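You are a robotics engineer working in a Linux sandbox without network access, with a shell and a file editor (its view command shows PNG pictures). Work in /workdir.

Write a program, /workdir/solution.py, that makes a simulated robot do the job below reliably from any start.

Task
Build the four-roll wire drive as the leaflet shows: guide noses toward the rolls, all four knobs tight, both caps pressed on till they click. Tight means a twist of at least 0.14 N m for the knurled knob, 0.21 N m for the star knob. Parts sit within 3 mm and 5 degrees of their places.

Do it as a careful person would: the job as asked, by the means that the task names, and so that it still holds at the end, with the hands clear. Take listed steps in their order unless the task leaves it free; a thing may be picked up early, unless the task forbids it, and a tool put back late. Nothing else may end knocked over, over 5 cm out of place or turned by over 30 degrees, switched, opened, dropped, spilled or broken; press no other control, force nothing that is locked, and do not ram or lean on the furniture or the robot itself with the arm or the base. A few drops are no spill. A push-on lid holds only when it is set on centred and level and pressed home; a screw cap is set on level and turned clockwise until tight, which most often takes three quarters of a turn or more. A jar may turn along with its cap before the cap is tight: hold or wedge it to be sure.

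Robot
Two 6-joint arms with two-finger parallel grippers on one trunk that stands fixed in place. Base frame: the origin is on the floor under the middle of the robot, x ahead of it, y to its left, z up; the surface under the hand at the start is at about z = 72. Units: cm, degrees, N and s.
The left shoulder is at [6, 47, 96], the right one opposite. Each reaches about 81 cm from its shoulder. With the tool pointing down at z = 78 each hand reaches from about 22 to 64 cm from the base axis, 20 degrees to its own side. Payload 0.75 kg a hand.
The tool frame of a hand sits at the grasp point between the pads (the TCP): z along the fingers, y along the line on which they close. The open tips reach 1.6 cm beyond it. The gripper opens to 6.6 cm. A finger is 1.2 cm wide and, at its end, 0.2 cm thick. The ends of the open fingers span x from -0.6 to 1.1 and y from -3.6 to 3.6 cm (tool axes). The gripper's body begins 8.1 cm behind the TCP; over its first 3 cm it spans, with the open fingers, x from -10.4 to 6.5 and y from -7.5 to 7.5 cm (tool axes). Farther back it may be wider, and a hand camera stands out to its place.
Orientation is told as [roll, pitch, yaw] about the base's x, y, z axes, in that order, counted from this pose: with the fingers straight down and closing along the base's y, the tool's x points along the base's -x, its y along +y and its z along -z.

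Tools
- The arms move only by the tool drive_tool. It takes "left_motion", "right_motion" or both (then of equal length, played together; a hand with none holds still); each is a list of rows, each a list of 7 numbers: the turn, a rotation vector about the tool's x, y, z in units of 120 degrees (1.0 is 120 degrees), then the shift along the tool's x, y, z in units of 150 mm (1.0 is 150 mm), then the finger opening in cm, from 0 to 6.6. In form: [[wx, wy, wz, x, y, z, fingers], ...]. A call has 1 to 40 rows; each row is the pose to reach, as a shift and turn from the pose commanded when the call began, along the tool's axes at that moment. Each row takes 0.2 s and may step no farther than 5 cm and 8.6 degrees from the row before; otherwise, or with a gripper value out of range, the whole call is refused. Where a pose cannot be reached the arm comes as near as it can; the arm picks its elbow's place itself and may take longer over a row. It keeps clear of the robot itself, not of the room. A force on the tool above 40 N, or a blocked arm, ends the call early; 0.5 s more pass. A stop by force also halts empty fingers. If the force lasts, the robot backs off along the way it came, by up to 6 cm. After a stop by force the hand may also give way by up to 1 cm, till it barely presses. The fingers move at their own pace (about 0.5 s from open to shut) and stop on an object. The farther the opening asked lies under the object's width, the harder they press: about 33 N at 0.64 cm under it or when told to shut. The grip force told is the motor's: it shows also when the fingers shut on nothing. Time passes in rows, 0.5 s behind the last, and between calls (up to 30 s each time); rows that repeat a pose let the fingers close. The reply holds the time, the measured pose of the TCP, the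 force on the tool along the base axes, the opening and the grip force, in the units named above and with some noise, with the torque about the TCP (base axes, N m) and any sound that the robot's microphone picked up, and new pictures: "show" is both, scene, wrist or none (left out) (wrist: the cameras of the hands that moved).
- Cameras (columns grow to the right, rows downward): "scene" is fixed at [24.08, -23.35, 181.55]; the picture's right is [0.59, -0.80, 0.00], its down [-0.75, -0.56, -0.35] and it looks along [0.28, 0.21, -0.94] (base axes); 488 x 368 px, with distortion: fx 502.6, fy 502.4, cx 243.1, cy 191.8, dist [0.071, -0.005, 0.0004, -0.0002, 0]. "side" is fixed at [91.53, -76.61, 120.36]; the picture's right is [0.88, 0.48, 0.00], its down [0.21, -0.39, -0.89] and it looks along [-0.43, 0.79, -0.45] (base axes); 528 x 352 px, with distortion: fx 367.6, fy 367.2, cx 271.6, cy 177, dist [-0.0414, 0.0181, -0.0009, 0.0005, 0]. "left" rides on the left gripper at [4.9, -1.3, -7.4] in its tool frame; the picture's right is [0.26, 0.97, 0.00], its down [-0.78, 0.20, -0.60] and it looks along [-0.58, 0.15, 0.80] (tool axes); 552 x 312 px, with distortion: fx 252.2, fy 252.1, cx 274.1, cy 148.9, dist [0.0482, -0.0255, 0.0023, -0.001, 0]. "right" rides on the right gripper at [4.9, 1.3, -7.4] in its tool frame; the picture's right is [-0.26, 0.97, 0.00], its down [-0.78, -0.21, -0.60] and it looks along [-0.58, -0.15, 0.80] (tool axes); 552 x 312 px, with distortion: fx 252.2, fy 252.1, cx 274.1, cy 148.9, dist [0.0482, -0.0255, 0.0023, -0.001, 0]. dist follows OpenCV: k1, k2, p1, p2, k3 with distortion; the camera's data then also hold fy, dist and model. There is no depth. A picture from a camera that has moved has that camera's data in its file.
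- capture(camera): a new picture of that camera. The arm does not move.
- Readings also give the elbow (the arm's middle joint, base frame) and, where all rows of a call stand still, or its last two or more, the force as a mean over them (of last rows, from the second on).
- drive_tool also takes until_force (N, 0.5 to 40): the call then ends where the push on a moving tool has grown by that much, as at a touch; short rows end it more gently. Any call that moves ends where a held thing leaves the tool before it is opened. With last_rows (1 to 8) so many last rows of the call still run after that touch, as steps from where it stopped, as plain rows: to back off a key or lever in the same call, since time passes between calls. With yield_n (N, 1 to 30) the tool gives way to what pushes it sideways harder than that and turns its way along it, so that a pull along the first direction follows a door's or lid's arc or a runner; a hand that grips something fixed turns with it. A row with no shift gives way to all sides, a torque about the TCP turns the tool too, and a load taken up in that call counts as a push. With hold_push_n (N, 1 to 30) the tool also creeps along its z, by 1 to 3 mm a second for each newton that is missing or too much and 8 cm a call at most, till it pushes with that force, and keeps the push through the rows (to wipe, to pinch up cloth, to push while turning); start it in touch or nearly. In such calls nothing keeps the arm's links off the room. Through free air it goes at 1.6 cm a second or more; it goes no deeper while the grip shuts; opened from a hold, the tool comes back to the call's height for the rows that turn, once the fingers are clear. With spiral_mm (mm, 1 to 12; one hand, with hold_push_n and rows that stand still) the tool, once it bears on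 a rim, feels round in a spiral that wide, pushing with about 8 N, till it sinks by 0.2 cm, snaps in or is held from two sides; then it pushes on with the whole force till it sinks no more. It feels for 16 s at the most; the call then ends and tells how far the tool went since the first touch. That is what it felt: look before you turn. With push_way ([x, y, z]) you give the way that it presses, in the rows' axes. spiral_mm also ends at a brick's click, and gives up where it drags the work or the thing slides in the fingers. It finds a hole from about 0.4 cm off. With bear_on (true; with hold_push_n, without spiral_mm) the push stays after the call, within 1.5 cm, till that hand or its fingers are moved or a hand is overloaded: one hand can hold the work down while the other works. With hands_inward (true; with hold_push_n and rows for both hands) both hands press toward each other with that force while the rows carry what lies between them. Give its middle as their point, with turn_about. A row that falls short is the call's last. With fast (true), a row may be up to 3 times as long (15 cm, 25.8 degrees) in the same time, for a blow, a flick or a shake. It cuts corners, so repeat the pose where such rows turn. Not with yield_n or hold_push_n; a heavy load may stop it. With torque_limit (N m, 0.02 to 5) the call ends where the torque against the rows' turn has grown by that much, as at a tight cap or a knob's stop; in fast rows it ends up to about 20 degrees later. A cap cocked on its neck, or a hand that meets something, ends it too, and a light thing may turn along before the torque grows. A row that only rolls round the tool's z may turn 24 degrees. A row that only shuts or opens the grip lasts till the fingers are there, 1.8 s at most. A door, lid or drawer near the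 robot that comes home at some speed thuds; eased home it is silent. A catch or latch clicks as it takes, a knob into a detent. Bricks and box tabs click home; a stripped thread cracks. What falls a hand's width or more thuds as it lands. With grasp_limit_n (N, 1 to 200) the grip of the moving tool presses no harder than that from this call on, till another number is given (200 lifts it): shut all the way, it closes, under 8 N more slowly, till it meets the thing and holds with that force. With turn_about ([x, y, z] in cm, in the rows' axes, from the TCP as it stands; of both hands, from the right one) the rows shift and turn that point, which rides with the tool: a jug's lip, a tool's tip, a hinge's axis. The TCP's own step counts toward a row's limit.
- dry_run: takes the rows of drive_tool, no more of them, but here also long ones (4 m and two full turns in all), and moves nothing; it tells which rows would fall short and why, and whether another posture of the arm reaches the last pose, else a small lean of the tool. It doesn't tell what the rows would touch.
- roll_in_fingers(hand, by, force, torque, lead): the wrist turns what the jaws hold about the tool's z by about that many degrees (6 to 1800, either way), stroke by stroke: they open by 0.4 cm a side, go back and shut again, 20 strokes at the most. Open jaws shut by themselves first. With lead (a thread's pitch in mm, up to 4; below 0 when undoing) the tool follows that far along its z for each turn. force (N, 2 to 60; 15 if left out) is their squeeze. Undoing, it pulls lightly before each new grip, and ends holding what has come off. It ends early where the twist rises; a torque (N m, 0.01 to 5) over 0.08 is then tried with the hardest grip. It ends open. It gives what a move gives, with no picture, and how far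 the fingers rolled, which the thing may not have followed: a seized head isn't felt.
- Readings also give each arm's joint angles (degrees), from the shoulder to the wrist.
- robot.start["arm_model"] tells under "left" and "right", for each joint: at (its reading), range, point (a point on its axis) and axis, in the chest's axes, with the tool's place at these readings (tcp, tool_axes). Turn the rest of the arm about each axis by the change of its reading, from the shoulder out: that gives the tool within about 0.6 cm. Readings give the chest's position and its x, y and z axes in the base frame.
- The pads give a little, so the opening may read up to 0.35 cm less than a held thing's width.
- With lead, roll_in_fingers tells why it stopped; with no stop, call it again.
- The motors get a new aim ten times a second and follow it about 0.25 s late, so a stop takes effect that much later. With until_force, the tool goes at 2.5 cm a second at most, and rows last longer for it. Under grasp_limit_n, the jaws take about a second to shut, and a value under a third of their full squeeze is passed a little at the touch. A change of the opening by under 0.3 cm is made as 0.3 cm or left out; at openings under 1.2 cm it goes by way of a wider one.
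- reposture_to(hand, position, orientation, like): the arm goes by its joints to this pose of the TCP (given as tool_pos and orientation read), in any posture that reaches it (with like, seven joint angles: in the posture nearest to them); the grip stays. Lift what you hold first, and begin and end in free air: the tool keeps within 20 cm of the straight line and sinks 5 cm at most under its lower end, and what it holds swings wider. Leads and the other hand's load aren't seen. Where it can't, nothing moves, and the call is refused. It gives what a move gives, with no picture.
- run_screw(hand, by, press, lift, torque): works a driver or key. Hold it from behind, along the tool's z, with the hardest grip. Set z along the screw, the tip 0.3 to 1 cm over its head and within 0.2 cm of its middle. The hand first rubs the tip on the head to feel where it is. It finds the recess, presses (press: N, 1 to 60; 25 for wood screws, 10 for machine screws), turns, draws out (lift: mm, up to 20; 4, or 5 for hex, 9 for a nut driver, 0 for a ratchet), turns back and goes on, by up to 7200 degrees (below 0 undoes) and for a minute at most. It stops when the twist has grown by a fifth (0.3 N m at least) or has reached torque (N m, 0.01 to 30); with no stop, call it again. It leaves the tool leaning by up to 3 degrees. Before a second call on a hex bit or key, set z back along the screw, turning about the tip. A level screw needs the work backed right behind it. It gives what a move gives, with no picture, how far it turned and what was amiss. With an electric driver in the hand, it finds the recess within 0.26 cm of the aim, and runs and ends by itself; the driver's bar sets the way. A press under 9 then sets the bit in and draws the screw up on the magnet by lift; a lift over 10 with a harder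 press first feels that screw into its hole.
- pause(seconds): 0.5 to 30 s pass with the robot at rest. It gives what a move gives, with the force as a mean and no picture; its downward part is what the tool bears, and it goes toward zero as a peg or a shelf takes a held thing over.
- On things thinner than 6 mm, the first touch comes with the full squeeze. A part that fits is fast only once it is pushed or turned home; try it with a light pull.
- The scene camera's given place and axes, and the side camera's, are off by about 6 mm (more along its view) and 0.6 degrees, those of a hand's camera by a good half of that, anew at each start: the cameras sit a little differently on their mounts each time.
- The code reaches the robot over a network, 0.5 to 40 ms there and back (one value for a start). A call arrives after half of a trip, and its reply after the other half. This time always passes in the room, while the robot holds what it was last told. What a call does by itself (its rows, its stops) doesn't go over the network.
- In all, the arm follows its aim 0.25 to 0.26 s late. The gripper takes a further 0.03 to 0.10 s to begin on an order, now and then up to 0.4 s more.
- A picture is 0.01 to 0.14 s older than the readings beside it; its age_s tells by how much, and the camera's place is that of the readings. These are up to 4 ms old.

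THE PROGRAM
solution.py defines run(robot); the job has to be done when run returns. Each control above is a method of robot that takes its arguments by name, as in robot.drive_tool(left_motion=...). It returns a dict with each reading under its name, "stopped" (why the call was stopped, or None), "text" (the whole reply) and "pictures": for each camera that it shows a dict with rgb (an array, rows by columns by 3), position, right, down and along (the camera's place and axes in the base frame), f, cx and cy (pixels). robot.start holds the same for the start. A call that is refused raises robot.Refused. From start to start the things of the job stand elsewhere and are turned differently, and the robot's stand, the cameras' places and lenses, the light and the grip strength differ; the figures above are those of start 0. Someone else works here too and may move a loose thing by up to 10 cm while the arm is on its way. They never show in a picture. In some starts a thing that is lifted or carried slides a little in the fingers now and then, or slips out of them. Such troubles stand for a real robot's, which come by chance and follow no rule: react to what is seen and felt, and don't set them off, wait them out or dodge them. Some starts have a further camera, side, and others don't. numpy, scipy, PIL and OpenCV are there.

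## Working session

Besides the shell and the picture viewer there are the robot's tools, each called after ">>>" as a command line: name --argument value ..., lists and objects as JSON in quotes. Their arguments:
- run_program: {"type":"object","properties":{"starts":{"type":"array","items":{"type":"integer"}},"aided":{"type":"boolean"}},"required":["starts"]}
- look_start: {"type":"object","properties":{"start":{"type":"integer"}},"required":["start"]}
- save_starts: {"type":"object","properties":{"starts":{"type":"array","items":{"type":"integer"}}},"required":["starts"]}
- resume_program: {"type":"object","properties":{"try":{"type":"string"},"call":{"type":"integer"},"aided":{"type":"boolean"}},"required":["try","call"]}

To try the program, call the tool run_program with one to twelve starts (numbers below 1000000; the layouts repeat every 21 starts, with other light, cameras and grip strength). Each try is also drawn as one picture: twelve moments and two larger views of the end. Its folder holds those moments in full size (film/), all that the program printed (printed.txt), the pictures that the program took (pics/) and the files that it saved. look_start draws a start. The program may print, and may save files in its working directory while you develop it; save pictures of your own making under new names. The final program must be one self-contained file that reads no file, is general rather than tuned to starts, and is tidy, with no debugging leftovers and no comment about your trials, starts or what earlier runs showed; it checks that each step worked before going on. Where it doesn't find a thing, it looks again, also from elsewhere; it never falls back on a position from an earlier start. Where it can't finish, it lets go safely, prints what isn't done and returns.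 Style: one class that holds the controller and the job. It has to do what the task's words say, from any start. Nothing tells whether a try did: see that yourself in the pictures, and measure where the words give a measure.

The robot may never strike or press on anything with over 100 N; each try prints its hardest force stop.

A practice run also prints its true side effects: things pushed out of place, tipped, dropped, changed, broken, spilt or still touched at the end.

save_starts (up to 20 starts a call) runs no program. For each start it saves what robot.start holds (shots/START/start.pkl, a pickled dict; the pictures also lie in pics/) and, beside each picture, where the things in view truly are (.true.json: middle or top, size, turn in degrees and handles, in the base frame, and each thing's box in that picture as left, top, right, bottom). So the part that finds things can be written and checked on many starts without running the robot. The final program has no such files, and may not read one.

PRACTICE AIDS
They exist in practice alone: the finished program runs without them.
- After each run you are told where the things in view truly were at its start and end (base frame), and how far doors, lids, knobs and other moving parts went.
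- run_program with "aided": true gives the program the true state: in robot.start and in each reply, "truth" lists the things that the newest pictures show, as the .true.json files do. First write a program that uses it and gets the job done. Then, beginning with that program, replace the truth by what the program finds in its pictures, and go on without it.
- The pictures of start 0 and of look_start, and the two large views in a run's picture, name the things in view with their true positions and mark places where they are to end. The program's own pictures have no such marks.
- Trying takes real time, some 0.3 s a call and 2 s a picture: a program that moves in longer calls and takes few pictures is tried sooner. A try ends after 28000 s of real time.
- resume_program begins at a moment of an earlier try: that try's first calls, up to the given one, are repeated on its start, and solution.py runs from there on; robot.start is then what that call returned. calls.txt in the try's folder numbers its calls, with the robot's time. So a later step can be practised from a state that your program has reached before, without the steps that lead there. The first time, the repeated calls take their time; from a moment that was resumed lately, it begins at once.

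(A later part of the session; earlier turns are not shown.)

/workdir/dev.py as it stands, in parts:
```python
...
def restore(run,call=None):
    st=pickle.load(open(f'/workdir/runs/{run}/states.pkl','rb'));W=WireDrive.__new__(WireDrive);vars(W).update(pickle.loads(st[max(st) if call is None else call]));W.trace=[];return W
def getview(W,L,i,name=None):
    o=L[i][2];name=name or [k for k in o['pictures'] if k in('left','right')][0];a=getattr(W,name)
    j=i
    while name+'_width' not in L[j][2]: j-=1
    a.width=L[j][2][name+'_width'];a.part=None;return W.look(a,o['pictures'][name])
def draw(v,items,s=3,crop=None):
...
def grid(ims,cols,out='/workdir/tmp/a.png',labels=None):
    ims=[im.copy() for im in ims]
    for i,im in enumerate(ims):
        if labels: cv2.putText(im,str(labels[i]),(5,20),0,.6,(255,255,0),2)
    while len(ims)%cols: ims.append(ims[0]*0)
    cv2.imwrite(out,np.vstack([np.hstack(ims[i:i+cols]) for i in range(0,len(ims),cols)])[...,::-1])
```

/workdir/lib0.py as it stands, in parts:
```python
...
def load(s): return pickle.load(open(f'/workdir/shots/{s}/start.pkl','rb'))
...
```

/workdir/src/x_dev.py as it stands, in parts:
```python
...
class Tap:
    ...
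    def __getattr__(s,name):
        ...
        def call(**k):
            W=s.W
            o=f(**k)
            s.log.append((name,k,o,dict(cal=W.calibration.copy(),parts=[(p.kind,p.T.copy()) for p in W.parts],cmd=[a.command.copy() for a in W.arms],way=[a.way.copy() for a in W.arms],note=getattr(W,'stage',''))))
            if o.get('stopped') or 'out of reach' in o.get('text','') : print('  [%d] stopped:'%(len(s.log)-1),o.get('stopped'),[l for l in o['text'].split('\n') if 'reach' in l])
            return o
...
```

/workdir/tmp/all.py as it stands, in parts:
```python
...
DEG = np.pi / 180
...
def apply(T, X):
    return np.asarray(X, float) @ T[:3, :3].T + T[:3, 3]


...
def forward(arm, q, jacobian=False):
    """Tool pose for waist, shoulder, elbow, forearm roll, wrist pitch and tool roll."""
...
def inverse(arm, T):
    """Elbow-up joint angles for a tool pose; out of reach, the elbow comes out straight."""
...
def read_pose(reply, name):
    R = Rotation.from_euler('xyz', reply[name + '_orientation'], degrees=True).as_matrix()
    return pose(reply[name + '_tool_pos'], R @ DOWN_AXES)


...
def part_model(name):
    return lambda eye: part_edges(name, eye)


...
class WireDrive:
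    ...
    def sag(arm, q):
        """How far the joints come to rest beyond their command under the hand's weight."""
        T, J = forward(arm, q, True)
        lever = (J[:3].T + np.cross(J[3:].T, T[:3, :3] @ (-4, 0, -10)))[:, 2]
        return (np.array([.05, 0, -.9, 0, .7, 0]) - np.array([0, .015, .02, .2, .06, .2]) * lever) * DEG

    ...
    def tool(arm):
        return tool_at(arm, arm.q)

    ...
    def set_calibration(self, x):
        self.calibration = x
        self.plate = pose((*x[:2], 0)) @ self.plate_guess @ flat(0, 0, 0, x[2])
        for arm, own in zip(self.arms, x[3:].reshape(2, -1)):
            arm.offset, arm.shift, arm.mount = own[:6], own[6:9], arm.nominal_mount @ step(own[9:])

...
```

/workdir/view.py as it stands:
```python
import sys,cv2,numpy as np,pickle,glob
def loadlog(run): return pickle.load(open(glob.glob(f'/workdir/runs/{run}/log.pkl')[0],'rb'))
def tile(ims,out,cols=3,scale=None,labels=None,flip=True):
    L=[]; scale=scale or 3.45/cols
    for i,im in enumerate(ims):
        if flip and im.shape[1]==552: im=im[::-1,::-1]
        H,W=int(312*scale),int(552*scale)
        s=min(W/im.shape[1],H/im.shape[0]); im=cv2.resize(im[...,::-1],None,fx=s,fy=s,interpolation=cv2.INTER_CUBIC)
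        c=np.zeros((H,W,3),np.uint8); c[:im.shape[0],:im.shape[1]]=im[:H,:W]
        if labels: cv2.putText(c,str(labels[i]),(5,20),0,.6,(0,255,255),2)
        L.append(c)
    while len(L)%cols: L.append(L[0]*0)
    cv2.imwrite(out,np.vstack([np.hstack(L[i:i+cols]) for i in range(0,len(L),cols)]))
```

>>> run_program --starts '[1]' --aided true

```text
start 1: the program ran to its end; ended at 278 s after 96 calls; force stops 0; side effects: none; picture: runs/010_start1/film.png
truly, at the start (base frame, cm): motor pinion middle [41.4, 8.5, 72.5], turned -122.0 degrees; inlet wire guide middle [47.3, 25.6, 73.3], turned -117.0 degrees; middle wire guide middle [60.6, 30.2, 73.3], turned -117.0 degrees; outlet wire guide middle [66.7, 23.1, 73.3], turned -84.0 degrees; drive gear middle [49.9, 10.0, 72.5], turned -122.0 degrees; drive roll middle [43.2, 18.1, 72.6], turned -63.0 degrees; pressure arm middle [47.0, -19.7, 73.5], turned -68.0 degrees; pressure roll middle [35.5, -19.2, 72.6], turned -80.0 degrees; drive gear middle [62.7, 13.2, 72.5], turned -70.0 degrees; drive roll middle [54.3, 19.3, 72.6], turned -70.0 degrees; pressure arm middle [64.7, -21.9, 73.5], turned -74.0 degrees; pressure roll middle [44.2, -29.6, 72.6], turned -91.0 degrees; knurled knob middle [62.6, 21.3, 72.7], turned -111.0 degrees; star knob middle [55.2, -23.8, 73.0], turned -91.0 degrees; axle cap middle [58.3, -38.9, 72.7], turned -80.0 degrees; knurled knob middle [46.9, 32.0, 72.7], turned -106.0 degrees
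truly, at the end (base frame, cm): motor pinion middle [51.4, -3.9, 79.0], turned -152.0 degrees; inlet wire guide middle [53.8, 3.0, 79.0], turned -84.0 degrees; middle wire guide middle [60.6, 30.2, 73.3], turned -117.0 degrees; outlet wire guide middle [66.7, 23.1, 73.3], turned -84.0 degrees; drive gear middle [52.0, -0.9, 79.3], turned -152.0 degrees; drive roll middle [47.3, 25.6, 72.6], turned -71.0 degrees; pressure arm middle [47.0, -19.7, 73.5], turned -68.0 degrees; pressure roll middle [35.5, -19.2, 72.6], turned -80.0 degrees; drive roll middle [54.3, 19.3, 72.6], turned -70.0 degrees; pressure arm middle [64.7, -21.9, 73.5], turned -74.0 degrees; pressure roll middle [44.2, -29.6, 72.6], turned -91.0 degrees; knurled knob middle [62.6, 21.3, 72.7], turned -111.0 degrees; star knob middle [55.2, -23.8, 73.0], turned -91.0 degrees; axle cap middle [58.3, -38.9, 72.7], turned -80.0 degrees; knurled knob middle [46.9, 32.0, 72.7], turned -106.0 degrees; star knob middle [67.3, -35.8, 73.0], turned -104.0 degrees
ded pose is now the measured one []
time: 226.3
left_tool_pos: [51.7, 0.5, 79.98]
left_orientation: [1.4, -27.7, -86.8]
left_force: [2.1, -0.2, 4.3]
left_mean force: [-0.08, 0.2, 7.08]
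left_torque: [0.02, 0.04, -0.03]
left_width: 4.1
left_finger_force: 30.2
left_joint angles: [39.8, 61.1, 0.0, 43.5, 22.7, 56.8, -56.2]
left_elbow: [28.42, 28.3, 105.3]
right_tool_pos: [26.96, -38.61, 96.21]
right_orientation: [-3.0, -0.6, 11.4]
right_force: [0.5, 1.0, -0.7]
right_mean force: [0.53, 0.45, -0.14]
right_torque: [0.03, -0.05, -0.03]
right_width: 4.24
right_finger_force: 0.1
right_joint angles: [24.6, -22.1, 0.0, 131.3, -3.3, 70.9, 14.
  spiral [-0.06  0.10  1.35 -0.62 -1.33 -0.67] 226.3
after 0.48 [ 0.54  0.34 -0.01 -0.07  0.33  1.26] [([52.0, -0.9, 79.3], -152.0, 6), ([62.7, 13.2, 72.5], -70.0, 0)]
== mark 76 done gear t 229.1
--- drive left merit 0.97 tilt 36.0
    first 1.0 38 [ 0.21  0.02 -0.10  0.07 -0.03  0.21]
    second 0.43 122 [ 0.06  0.03  0.06  0.11  0.07 -0.06]
    hover miss [-0.13  0.08 -0.24] down miss [-0.01 -0.08  0.08]
    width 0.0 25.7 [-0.09 -0.06 -0.07]
    hold 0.21 24 [ 0.22  0.20  0.12  3.66 -3.54 -0.08]
    hold 0.32 22 [ 0.08  0.19  0.02  4.31 -0.58  0.04]
    plate 0.78 89 [-0.10 -0.05  0.03 -0.00  0.06 -0.06]
== mark 84 over drive t 249.6
hover [-0.09  0.08  0.01]
  h 2.03 [0.03 0.05 2.05 0.20 0.10 0.12] [-4.2, 3.0, 2.0]
  h 1.63 [-0.07 -0.03  2.01 -0.06  0.27 -0.18] [-7.8, 7.4, 6.7]
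  h 1.23 [-0.11 -0.24  1.73 -0.36  0.26  0.09] [-1.2, 2.3, 4.1]
  h 0.83 [-0.16 -0.38  1.60 -0.84  0.52  0.30] [0.1, 0.1, 3.9]
  [94] stopped: stopped in row 2 (left hand): it sank and bears again, or is held from two sides; the commanded pose is now the measured one []
time: 275.5
left_tool_pos: [52.4, -0.98, 80.73]
left_orientation: [12.1, -38.2, -92.9]
left_force: [2.0, -1.3, 2.3]
left_mean force: [1.24, 1.09, 7.17]
left_torque: [0.04, -0.06, 0.02]
left_width: 0.0
left_finger_force: 24.9
left_joint angles: [39.8, 55.9, 0.0, 57.3, 35.6, 37.8, -71.8]
left_elbow: [27.59, 28.99, 107.9]
right_tool_pos: [26.96, -38.64, 96.24]
right_orientation: [-3.0, -0.7, 11.4]
right_force: [0.0, 0.5, 0.0]
right_mean force: [0.15, 0.12, 0.0]
right_torque: [0.0, 0.02, 0.0]
right_width: 4.24
right_finger_force: 0.1
right_joint angles: [24.5, -22.2, 0.0, 131.3, -3.3, 70.9, 14.1]

  spiral [ 0.00 -0.83  1.02 -0.61  0.53  0.50] 275.5
after 0.33 [-0.49 -0.57  0.07 -0.03  0.10  1.45] [([47.3, 25.6, 72.6], -71.0, 0), ([54.3, 19.3, 72.6], -70.0, 0)]
== mark 96 done drive t 278.3
```

```bash
cd /workdir; grep -v -E '^(left|right)_|^time' runs/010_start1/printed.txt | cut -c1-220 | head -110
```

```text
    plate left (np.float64(0.91), 201)
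    plate left (np.float64(0.87), 248)
    plate left (np.float64(0.88), 206)
    plate left (np.float64(0.88), 232)
    plate left (np.float64(0.89), 230)
    plate left (np.float64(0.93), 152)
True
    plate right (np.float64(0.89), 177)
    plate right (np.float64(0.89), 247)
    plate right (np.float64(0.83), 215)
    plate right (np.float64(0.9), 222)
    plate right (np.float64(0.88), 233)
    plate right (np.float64(0.91), 170)
True
[54.59 -4.99 77.42  0.00  0.00 -0.35]
[ 0.32  0.50 -1.25 -2.67 -2.47 -3.79] [-0.28  0.38 -0.22]
[-1.27 -0.04 -0.26  2.75  0.65 -0.06] [ 0.30 -0.35 -0.06]
== mark 16 calibrated t 60.0
--- inlet left merit 0.94 tilt 42.0
    first 0.88 17 [ 0.28 -0.06 -0.36 -0.00  0.06 -0.91]
    second 0.79 56 [-0.01 -0.00  0.00  0.31 -0.13  0.92]
    hover miss [-0.15 -0.03 -0.07] down miss [-0.16 -0.04 -0.10]
    width 1.08 32.8 [-0.07 -0.06 -0.12]
    hold 0.82 17 [ 0.08  0.27  0.44 -7.96 -0.84  2.07]
    hold 1.0 16 [-0.01  0.13  0.14 -2.19 -0.78 -0.01]
    plate 0.96 27 [-0.04 -0.08  0.08 -0.37 -0.01 -0.25]
== mark 25 over inlet t 88.4
  [26] stopped: None ['left hand out of reach, approached as far as the arm can: row 9 (row 9: joint 2 at its end (1 is at the shoulder); short by 0.3 cm and 0.0 degrees)']
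  [27] stopped: None ['left hand out of reach, approached as far as the arm can: row 2 (row 2: joint 2 at its end (1 is at the shoulder); short by 0.5 cm and 2.0 degrees)']
  [28] stopped: None ['left hand out of reach, approached as far as the arm can: row 2 (row 2: joint 2 at its end (1 is at the shoulder); short by 0.6 cm and 2.0 degrees)']
  [29] stopped: None ['left hand out of reach, approached as far as the arm can: row 2 (row 2: joint 2 at its end (1 is at the shoulder); short by 0.5 cm and 2.0 degrees)']
hover [0.05 0.61 0.13]
  [30] stopped: None ['left hand out of reach, approached as far as the arm can: row 1 (row 1: joint 2 at its end (1 is at the shoulder); short by 0.6 cm and 1.0 degrees)']
  h 0.40 [ 0.04  0.68  0.93  1.03 -0.24  1.44] [8.6, -3.1, 9.8]
  [31] stopped: None ['left hand out of reach, approached as far as the arm can: row 1 (row 1: joint 2 at its end (1 is at the shoulder); short by 0.7 cm and 1.0 degrees)']
  h 0.00 [ 0.05  0.77  0.80  1.14 -0.34  1.52] [8.8, -4.0, 11.7]
  [33] stopped: None ['left hand out of reach, approached as far as the arm can: row 2 (row 2: joint 2 at its end (1 is at the shoulder); short by 0.0 cm and 0.0 degrees)']
left hand out of reach, approached as far as the arm can: row 2 (row 2: joint 2 at its end (1 is at the shoulder); short by 0.0 cm and 0.0 degrees)
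  spiral [0.04 0.53 0.78 2.20 1.02 7.50] 111.7
after 0.67 [-0.26  0.08 -0.16  0.32 -0.15 -0.86] [([53.7, 3.0, 78.9], -83.0, 29)]
== mark 35 done inlet t 114.5
--- pinion right merit 1.00 tilt 29.999999999999996
    first 0.89 54 [-0.06 -0.36  0.26  0.02 -0.10  0.06]
    second 0.73 108 [ 0.07  0.16 -0.21  0.36 -0.16 -0.36]
    hover miss [-0.10 -0.01 -0.24] down miss [-0.07 -0.09 -0.03]
    width 3.35 32.9 [0.00 0.05 0.06]
    hold 0.83 41 [-0.05 -0.12  0.02 -0.75 -0.54  2.05]
    hold 0.95 41 [-0.02 -0.06 -0.10 -3.68  1.51  1.58]
    plate 0.94 100 [-0.01 -0.03  0.00  0.15 -0.07  0.07]
== mark 44 over pinion t 142.6
hover [-0.00  0.11 -0.04]
  h 1.30 [-0.01  0.14  1.64  0.47  0.05 -0.17] [-0.1, -0.5, 3.5]
  h 0.90 [-0.00  0.25  1.66  0.76 -0.09  0.15] [-1.3, -1.4, 7.0]
  spiral [-0.05  0.63  1.60  1.00  0.25 -0.84] 171.7
after 0.5 [-0.11  0.55  0.18 -0.03 -0.16  6.19] [([51.4, -4.0, 78.9], -149.0, 32)]
== mark 54 done pinion t 174.5
--- gear left merit 0.29 tilt 29.999999999999996
    first 0.87 54 [ 0.06  0.02 -0.06  0.00  0.37 -0.08]
    second 0.88 108 [-0.20  0.07  0.19 -0.26  0.43  1.61]
    hover miss [0.11 0.20 0.09] down miss [-0.03  0.25 -0.19]
    width 4.17 32.7 [-0.01  0.21 -0.20]
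    hold 0.86 43 [ 0.12 -0.06 -0.08  0.64  0.28  0.00]
    hold 0.98 44 [ 0.36 -0.16  0.05  0.77 -0.71 -0.04]
    plate 0.9 80 [-0.10  0.02  0.01 -0.05 -0.27 -0.17]
== mark 63 over gear t 199.9
hover [-0.05 -0.04 -0.02]
  h 3.03 [-0.10 -0.08  2.85 -0.07  0.43 -0.24] [-3.1, 2.0, 0.4]
  h 2.63 [ 0.11 -0.02  2.82  0.19 -0.33 -0.17] [0.4, -0.3, 1.3]
  h 2.23 [ 0.09 -0.14  2.41 -0.20 -0.29 -0.13] [1.2, -0.8, 3.1]
  h 1.83 [ 0.14 -0.11  2.41 -0.22 -0.50 -0.16] [0.2, 0.8, 5.2]
  h 1.43 [ 0.16 -0.08  2.37 -0.45 -0.70 -0.09] [-2.1, 3.8, 9.2]
  [74] stopped: stopped in row 2 (left hand): it sank and bears again, or is held from two sides; the commanded pose is now the measured one []
  spiral [-0.06  0.10  1.35 -0.62 -1.33 -0.67] 226.3
after 0.48 [ 0.54  0.34 -0.01 -0.07  0.33  1.26] [([52.0, -0.9, 79.3], -152.0, 6), ([62.7, 13.2, 72.5], -70.0, 0)]
== mark 76 done gear t 229.1
--- drive left merit 0.97 tilt 36.0
    first 1.0 38 [ 0.21  0.02 -0.10  0.07 -0.03  0.21]
    second 0.43 122 [ 0.06  0.03  0.06  0.11  0.07 -0.06]
    hover miss [-0.13  0.08 -0.24] down miss [-0.01 -0.08  0.08]
    width 0.0 25.7 [-0.09 -0.06 -0.07]
    hold 0.21 24 [ 0.22  0.20  0.12  3.66 -3.54 -0.08]
    hold 0.32 22 [ 0.08  0.19  0.02  4.31 -0.58  0.04]
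    plate 0.78 89 [-0.10 -0.05  0.03 -0.00  0.06 -0.06]
== mark 84 over drive t 249.6
hover [-0.09  0.08  0.01]
  h 2.03 [0.03 0.05 2.05 0.20 0.10 0.12] [-4.2, 3.0, 2.0]
  h 1.63 [-0.07 -0.03  2.01 -0.06  0.27 -0.18] [-7.8, 7.4, 6.7]
  h 1.23 [-0.11 -0.24  1.73 -0.36  0.26  0.09] [-1.2, 2.3, 4.1]
  h 0.83 [-0.16 -0.38  1.60 -0.84  0.52  0.30] [0.1, 0.1, 3.9]
  [94] stopped: stopped in row 2 (left hand): it sank and bears again, or is held from two sides; the commanded pose is now the measured one []

  spiral [ 0.00 -0.83  1.02 -0.61  0.53  0.50] 275.5
after 0.33 [-0.49 -0.57  0.07 -0.03  0.10  1.45] [([47.3, 25.6, 72.6], -71.0, 0), ([54.3, 19.3, 72.6], -70.0, 0)]
== mark 96 done drive t 278.3
```

View /workdir/runs/010_start1/film.png

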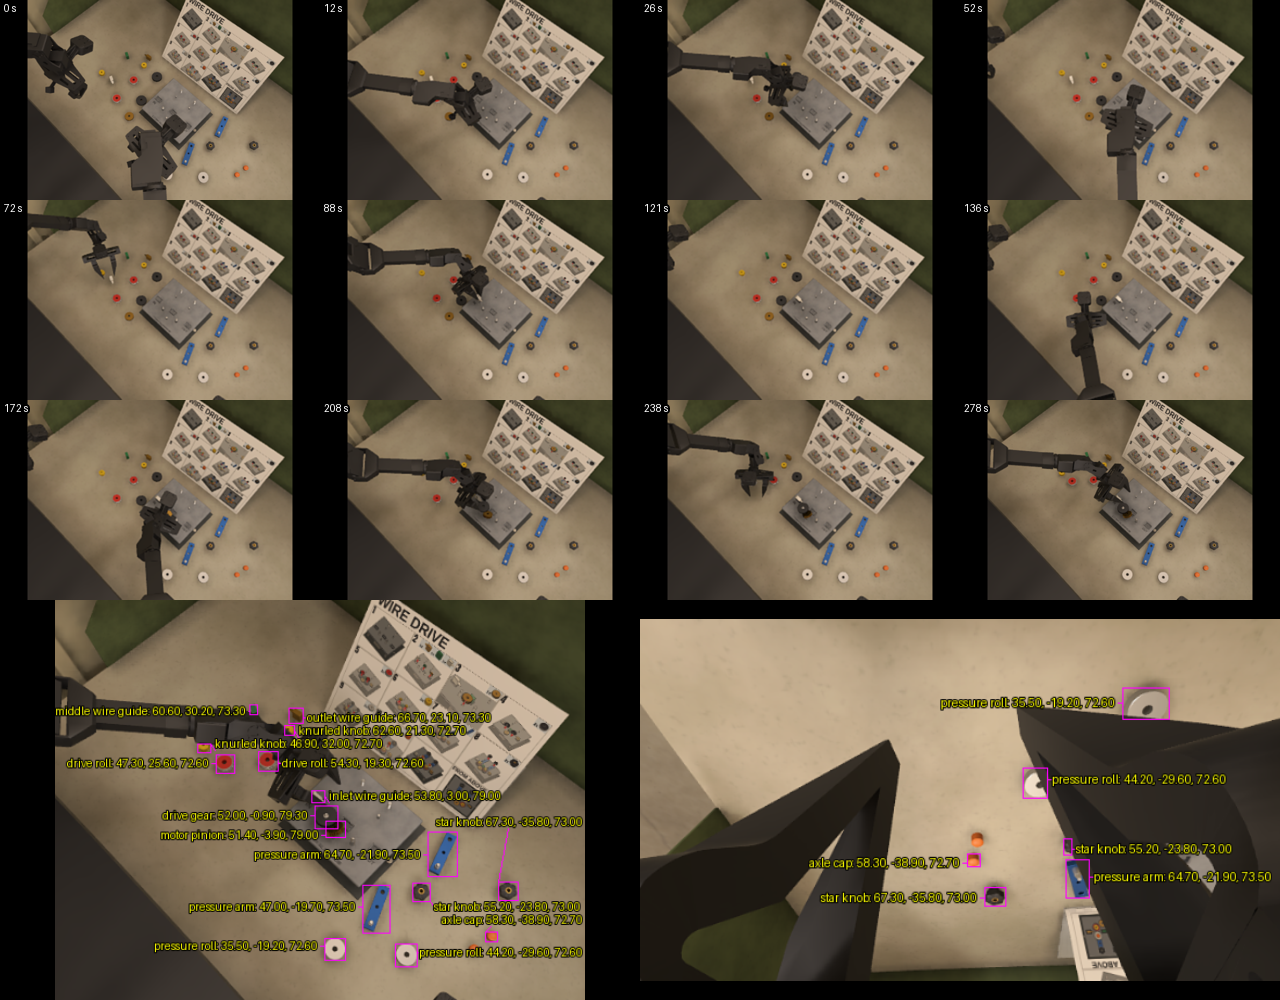

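```bash
cd /workdir; cat > vw.py <<'E'
import sys
from dev import *
# vw.py run calls... : wrist pictures with the models as the program believed them
def state_at(run,i):
    st=pickle.load(open(f'runs/{run}/states.pkl','rb'));ks=[k for k in st if k>=i] or [max(st)];return restore(run,min(ks))
if __name__=='__main__':
    run=sys.argv[1];L=loadlog(run);ims=[];lab=[];plain='-p' in sys.argv;A=[a for a in sys.argv[2:] if a[0]!='-']
    calls=[i for a in A for i in (range(int(a.split(':')[0]),min(len(L),int(a.split(':')[1])+1)) if ':' in a else [int(a)])]
    calls=[i for i in calls if any(k in (L[i][2].get('pictures') or {}) for k in('left','right'))]
    for i in calls:
        W=state_at(run,i);W.set_calibration(L[i][3]['cal']);v=getview(W,L,i);j=min(i+1,len(L)-1)
        items=[] if plain else [(part_model(k),T,(0,255,255)) for k,T in L[j][3]['parts']]+[(plate_model,W.plate,(0,255,0))]
        if L[j][3].get('held') and not plain: k,H=L[j][3]['held'][v.arm.side<0] or (None,None);items+=[(part_model(k),v.tool@H,(255,0,255))] if k else []
        z=3 if '-z' in sys.argv else 2
        ims.append(draw(v,items,z,(apply(v.tool,(0,0,1.5)),240)) if '-f' not in sys.argv else draw(v,items,1.15));lab.append(f"{i} {L[i][3]['note']}")
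    grid(ims,4 if '-f' not in sys.argv else 3,labels=lab)
E
python - <<'E'
s=open('/workdir/src/x_dev.py').read()
s=s.replace("cmd=[a.command","held=[a.part and (a.part.kind,a.held.copy()) for a in W.arms],cmd=[a.command")
open('/workdir/src/x_dev.py','w').write(s)
E
rm -f tmp/a.png; python vw.py 010_start1 17:76
```

```text
(no output)
```

View /workdir/tmp/a.png

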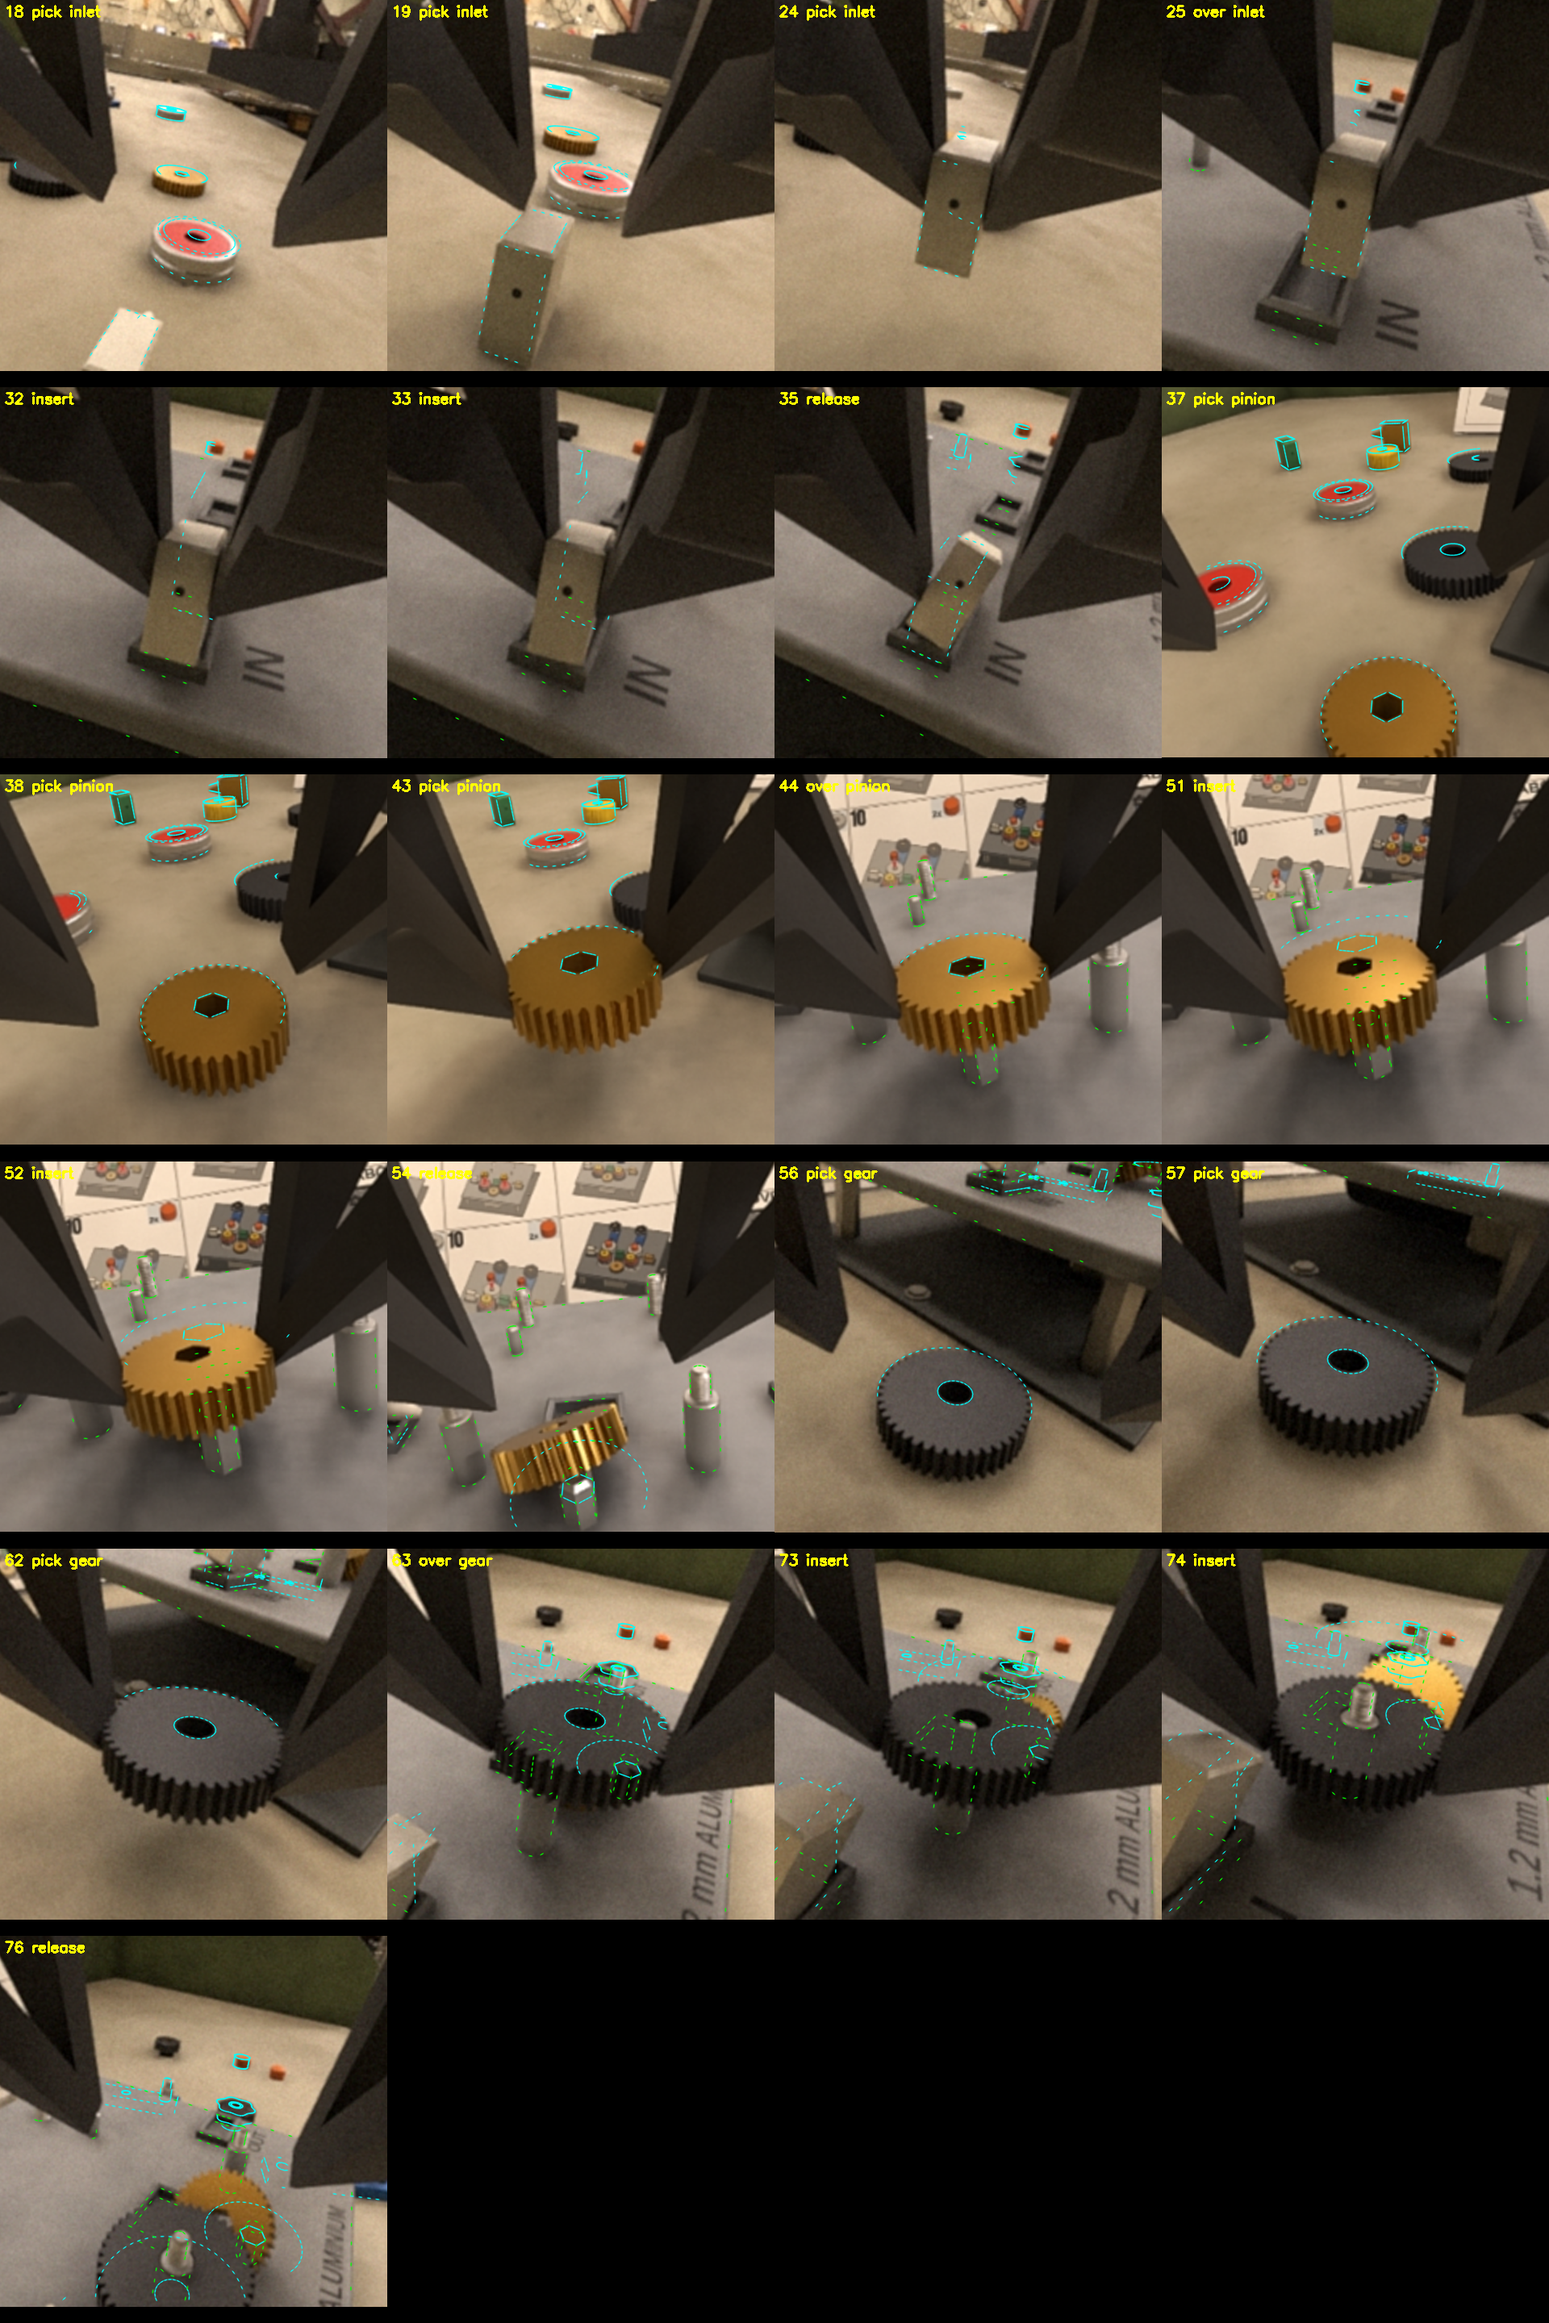

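```bash
cd /workdir; cat > t25.py <<'E'
from dev import *
rows=[]
for run in ('010_start1','009_start1'):
    L=loadlog(run);W=restore('010_start1')
    for i,(n,k,o,m) in enumerate(L):
        if n!='drive_tool' or o['stopped'] or 'reach' in o['text'] or 'hold_push_n' in k: continue
        for j,a in enumerate(W.arms):
            if a.name+'_motion' not in k or i+1>=len(L): continue
            q=inverse(a,read_pose(o,a.name));cmd=L[i+1][3]['cmd'][j];T,J=forward(a,q,True)
            F=np.r_[o[a.name+'_force'],np.array(o[a.name+'_torque'])*100];tau=J.T@F/100
            rows.append((run[:3],i,m['note'],a.name,(q-cmd)/DEG,(q-cmd-W.sag(a,q))/DEG,tau,F))
for r in rows:
    if r[0]=='010' and r[1]>35: print(r[1],r[2],r[3],r[5],r[6],r[7][:3])
R=[r for r in rows if r[0]=='010']
for j in range(6):
    x=np.array([r[5][j] for r in R]);y=np.array([r[6][j] for r in R]);p=np.polyfit(x,y,1);print(j,p,np.corrcoef(x,y)[0,1],np.std(y-np.polyval(p,x)))
E
python t25.py
```

```text
36 pick pinion left [-0.33  1.79 -1.82  1.96  1.54  1.23] [-0.34 -0.20 -0.97 -0.14 -0.46  0.05] [ 1.70 -2.00  1.00]
37 pick pinion right [ 0.12 -1.13  0.62 -0.02 -0.44  0.41] [ 0.05 -0.48 -0.28  0.02 -0.04  0.02] [0.00 0.20 0.80]
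38 pick pinion right [ 0.66 -0.90  0.46  0.51 -0.49 -0.27] [-0.26 -0.87 -0.16 -0.02  0.15  0.03] [-0.50 -1.50  1.90]
39 pick pinion right [ 0.65 -0.89  0.81  1.08 -0.35 -0.81] [ 0.12 -0.09  0.68  0.04  0.55 -0.03] [-2.00 -3.00  1.40]
40 pick pinion right [ 0.73 -0.59  0.60  0.76 -0.12 -0.39] [0.57 0.48 1.42 0.17 0.89 0.01] [-3.90 -4.60  1.20]
41 pick pinion right [ 0.79 -0.76  0.74  0.34  0.16  0.15] [ 0.24  0.15  1.11  0.09  0.77 -0.01] [-3.10 -4.30  1.60]
42 pick pinion right [ 0.74 -0.78  0.80  0.50 -0.45 -0.08] [-0.39  0.59  1.13 -0.03  0.69 -0.02] [-1.70 -3.90  0.50]
43 pick pinion right [ 0.50  1.57  0.14  0.83 -0.24 -0.37] [0.16 2.26 1.20 0.12 0.24 0.01] [-0.10  0.30 -3.60]
44 over pinion right [ 0.58 -1.11  1.12 -0.26 -0.92  0.05] [-0.25 -0.40 -0.07 -0.09  0.13 -0.03] [-0.10 -0.70  0.90]
45 insert right [ 0.45 -0.89  0.56  0.57 -0.34 -0.76] [-0.12 -1.74 -0.28 -0.10  0.32 -0.03] [-2.00 -2.30  3.70]
46 insert right [ 0.52 -0.88  0.60  0.81 -0.45 -0.97] [ 0.30 -1.27 -0.37 -0.07  0.11 -0.05] [-1.40 -0.70  2.60]
47 insert right [ 0.58 -0.76  0.48  0.47 -0.55 -0.86] [-0.30 -0.13 -0.10 -0.07  0.06 -0.03] [ 0.60 -0.10  0.30]
48 insert right [ 0.63 -0.59  0.14  0.70 -0.26 -0.92] [ 0.54  0.03 -0.09  0.06 -0.11 -0.01] [-0.30  1.00 -0.10]
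49 insert right [ 0.63 -0.95  0.26  0.22 -0.36 -0.39] [-0.19 -1.98 -1.01 -0.21 -0.02 -0.02] [-0.10 -0.50  3.50]
50 insert right [ 0.60 -1.34  0.27  0.20 -0.34 -0.82] [-0.07 -3.86 -1.75 -0.31  0.01 -0.03] [-1.30 -1.40  7.00]
53 release right [-0.01 -0.00  0.68  0.04  0.23  0.02] [ 0.20 -0.58 -0.56 -0.06 -0.23 -0.01] [0.50 0.90 0.70]
54 release right [ 0.11  1.94  0.92  0.73  0.19 -0.91] [0.63 1.13 0.70 0.23 0.03 0.02] [-1.00  0.50 -1.90]
55 pick gear right [-0.23  1.15 -0.76 -0.43  0.96 -0.07] [ 0.10 -0.10 -1.00  0.03 -0.65  0.04] [2.50 1.70 0.20]
56 pick gear left [ 0.10  0.55  0.06  2.67  0.46 -1.45] [ 0.36 -0.24 -0.30  0.04 -0.11 -0.01] [1.00 0.00 0.30]
57 pick gear left [-0.35  0.40  1.16  3.03  0.46 -1.81] [-0.52  0.18  1.00 -0.01  0.64 -0.02] [-3.10  1.40  1.10]
58 pick gear left [ 0.33  0.30  1.18  2.54  0.51 -1.46] [-0.02 -0.27  0.40  0.02  0.29 -0.01] [-1.60  1.30  1.30]
59 pick gear left [ 0.38  0.09  1.32  2.49  0.37 -1.41] [ 0.58 -0.49  0.61  0.11  0.39 -0.03] [-1.90  2.90  2.20]
60 pick gear left [ 0.40  0.15  1.64  2.33  0.08 -0.83] [-0.80  0.06  0.97 -0.02  0.62  0.01] [-3.60  1.20  1.30]
61 pick gear left [ 0.32  0.19  1.59  2.60 -0.05 -1.24] [-0.30 -0.71  0.61 -0.01  0.56  0.02] [-3.10  2.10  2.80]
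62 pick gear left [ 0.21  1.91  0.55  2.23 -0.04 -0.58] [ 0.38  0.80 -0.59  0.01 -0.59 -0.01] [ 3.30 -2.00 -2.90]
63 over gear left [-0.08  0.45  0.23  0.21  0.58  0.42] [ 0.14 -2.34 -1.31 -0.13 -0.22  0.01] [0.30 0.00 3.60]
64 insert left [ 0.00  0.75 -0.21  0.31  0.99  0.16] [ 0.89 -0.77 -0.58  0.21 -0.28  0.01] [1.60 0.30 1.00]
65 insert left [-0.06  0.40  1.15  0.49  0.36  0.05] [ 0.08 -0.12  0.48  0.03  0.60 -0.03] [-2.20  2.40  1.00]
66 insert left [-0.11  0.74  0.31  0.70  0.37 -0.25] [ 0.44 -0.39 -0.42  0.05 -0.25 -0.03] [ 1.50 -0.60  0.40]
67 insert left [-0.18  0.63  0.46  0.76  0.43 -0.29] [ 0.34 -0.53 -0.57  0.04 -0.34 -0.01] [ 1.70 -1.00  0.50]
68 insert left [-0.38  0.90  0.16  0.73  0.94 -0.21] [-0.51  0.31  0.76 -0.05  0.72 -0.02] [-3.10  2.00  0.40]
69 insert left [-0.40  0.50  0.43  0.73  0.28 -0.05] [ 0.08 -0.87 -0.54 -0.07 -0.14 -0.04] [ 0.40 -0.30  1.30]
70 insert left [-0.40  0.50  0.52  0.33  0.33 -0.02] [ 0.19 -2.17 -1.40 -0.12 -0.40  0.01] [ 1.20 -0.80  3.10]
71 insert left [-0.35  0.19  0.43  0.26  0.54  0.01] [ 0.47 -3.23 -1.68 -0.17 -0.16 -0.04] [0.20 0.80 5.20]
72 insert left [-0.25 -0.23  0.65 -0.03  0.62  0.07] [ 0.73 -5.24 -2.18 -0.29  0.33 -0.03] [-2.10  3.80  9.20]
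75 release left [ 0.02 -0.05  0.18 -0.17 -0.31  0.15] [ 0.38 -0.80 -1.21 -0.07 -0.87  0.00] [ 3.80 -3.00  0.10]
76 release left [-0.26  1.77 -0.52  0.26  0.54  0.03] [-0.30  1.55  1.00  0.10  0.27 -0.00] [-1.00  0.30 -2.30]
77 pick drive left [-0.30 -1.04  0.33 -0.05  0.12 -0.65] [-0.20 -0.77 -0.08 -0.16  0.35 -0.06] [-0.90  0.10  2.10]
78 pick drive left [-0.23 -0.84  0.51  0.04  0.40 -0.58] [-0.58  0.13  1.20  0.03  1.00 -0.04] [-4.10  1.50  1.80]
79 pick drive left [ 0.38 -1.04  0.40  0.36  0.35 -0.48] [-0.18  0.44  0.90  0.16  0.55 -0.09] [-2.40  1.20  0.40]
80 pick drive left [ 0.28 -0.68  0.35  0.47  0.48 -0.74] [-0.52  0.31  1.38  0.17  1.03 -0.02] [-4.50  2.00  1.60]
81 pick drive left [ 0.26 -0.97  0.57  0.17  0.22 -0.48] [-0.19 -0.34  0.57  0.05  0.70 -0.00] [-2.30  1.30  2.10]
82 pick drive left [ 0.29 -0.66  0.37  0.12  0.52 -0.46] [-0.45  0.16  1.23  0.09  0.94 -0.01] [-4.30  1.90  1.80]
83 pick drive left [ 0.25  0.86 -0.44 -0.17  0.48  0.26] [ 0.71  0.43 -1.06  0.04 -1.17  0.02] [ 4.60 -1.60 -3.00]
84 over drive left [ 0.43 -1.16  0.16  0.29  0.25 -0.55] [-0.30 -0.60 -0.29 -0.10  0.03  0.01] [-0.40 -0.20  1.00]
85 insert left [ 0.40 -1.04  0.42  0.25 -0.41 -0.43] [ 0.52 -1.35 -0.95 -0.12 -0.31 -0.03] [ 1.20 -0.10  1.90]
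86 insert left [ 0.20 -1.02  0.28  1.17 -0.09 -1.17] [ 0.77 -0.91 -0.57 -0.02 -0.18 -0.03] [1.00 0.70 1.40]
87 insert left [ 0.24 -0.79  0.27  0.94 -0.18 -1.12] [-0.14 -0.24  0.32  0.00  0.35 -0.00] [-1.80  1.60  0.90]
88 insert left [ 0.31 -1.23  1.04  0.17 -0.51 -0.22] [-0.14 -0.53 -0.12 -0.09  0.14 -0.05] [-0.70  0.40  1.10]
89 insert left [ 0.32 -1.20  1.05  0.25 -0.37 -0.56] [-0.62 -0.51  0.71 -0.02  0.79 -0.03] [-4.20  3.00  2.00]
90 insert left [ 0.34 -1.33  0.68  0.22 -0.05 -0.38] [-0.36 -2.78  0.45 -0.07  1.32 -0.03] [-7.80  7.40  6.70]
91 insert left [ 0.32 -1.21  0.12  0.73 -0.19 -0.91] [ 0.42 -2.33 -0.89 -0.06  0.07  0.05] [-1.20  2.30  4.10]
92 insert left [ 0.30 -1.49  0.31  0.60 -0.71 -0.78] [ 0.12 -2.55 -1.46 -0.23 -0.28 -0.02] [0.10 0.10 3.90]
95 release left [ 1.63 -0.38  0.29 -0.58 -1.07  0.45] [ 2.51 -1.30 -2.34 -0.10 -1.79 -0.14] [ 8.20 -3.20 -0.10]
0 [0.31 0.00] 0.2661051509310124 0.483084257670053
1 [ 0.35 -0.43] 0.27809196849752255 1.1097245949445516
2 [ 0.67 -0.45] 0.48756917906449815 0.8719152239571523
3 [-0.02  0.00] -0.15030581695680725 0.1287437187118599
4 [0.04 0.11] 0.027316432099412653 0.6864136124274384
5 [ 0.02 -0.01] 0.27487441026009785 0.033624358591117835
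```

```bash
cd /workdir; cat > t26.py <<'E'
from vw import *
L=loadlog('010_start1');ims=[]
for i in (38,43,44,57,62,63):
    W=state_at('010_start1',i);v=getview(W,L,i);v.rgb=(v.rgb*(1.6 if i>50 else 1)).clip(0,255);ims.append(draw(v,[],5,(apply(v.tool,(.5,0,2.4 if i in(38,57) else 1.6)),330)))
grid(ims,3,'tmp/b.png')
E
rm -f tmp/b.png; python t26.py
```

```text
(no output)
```

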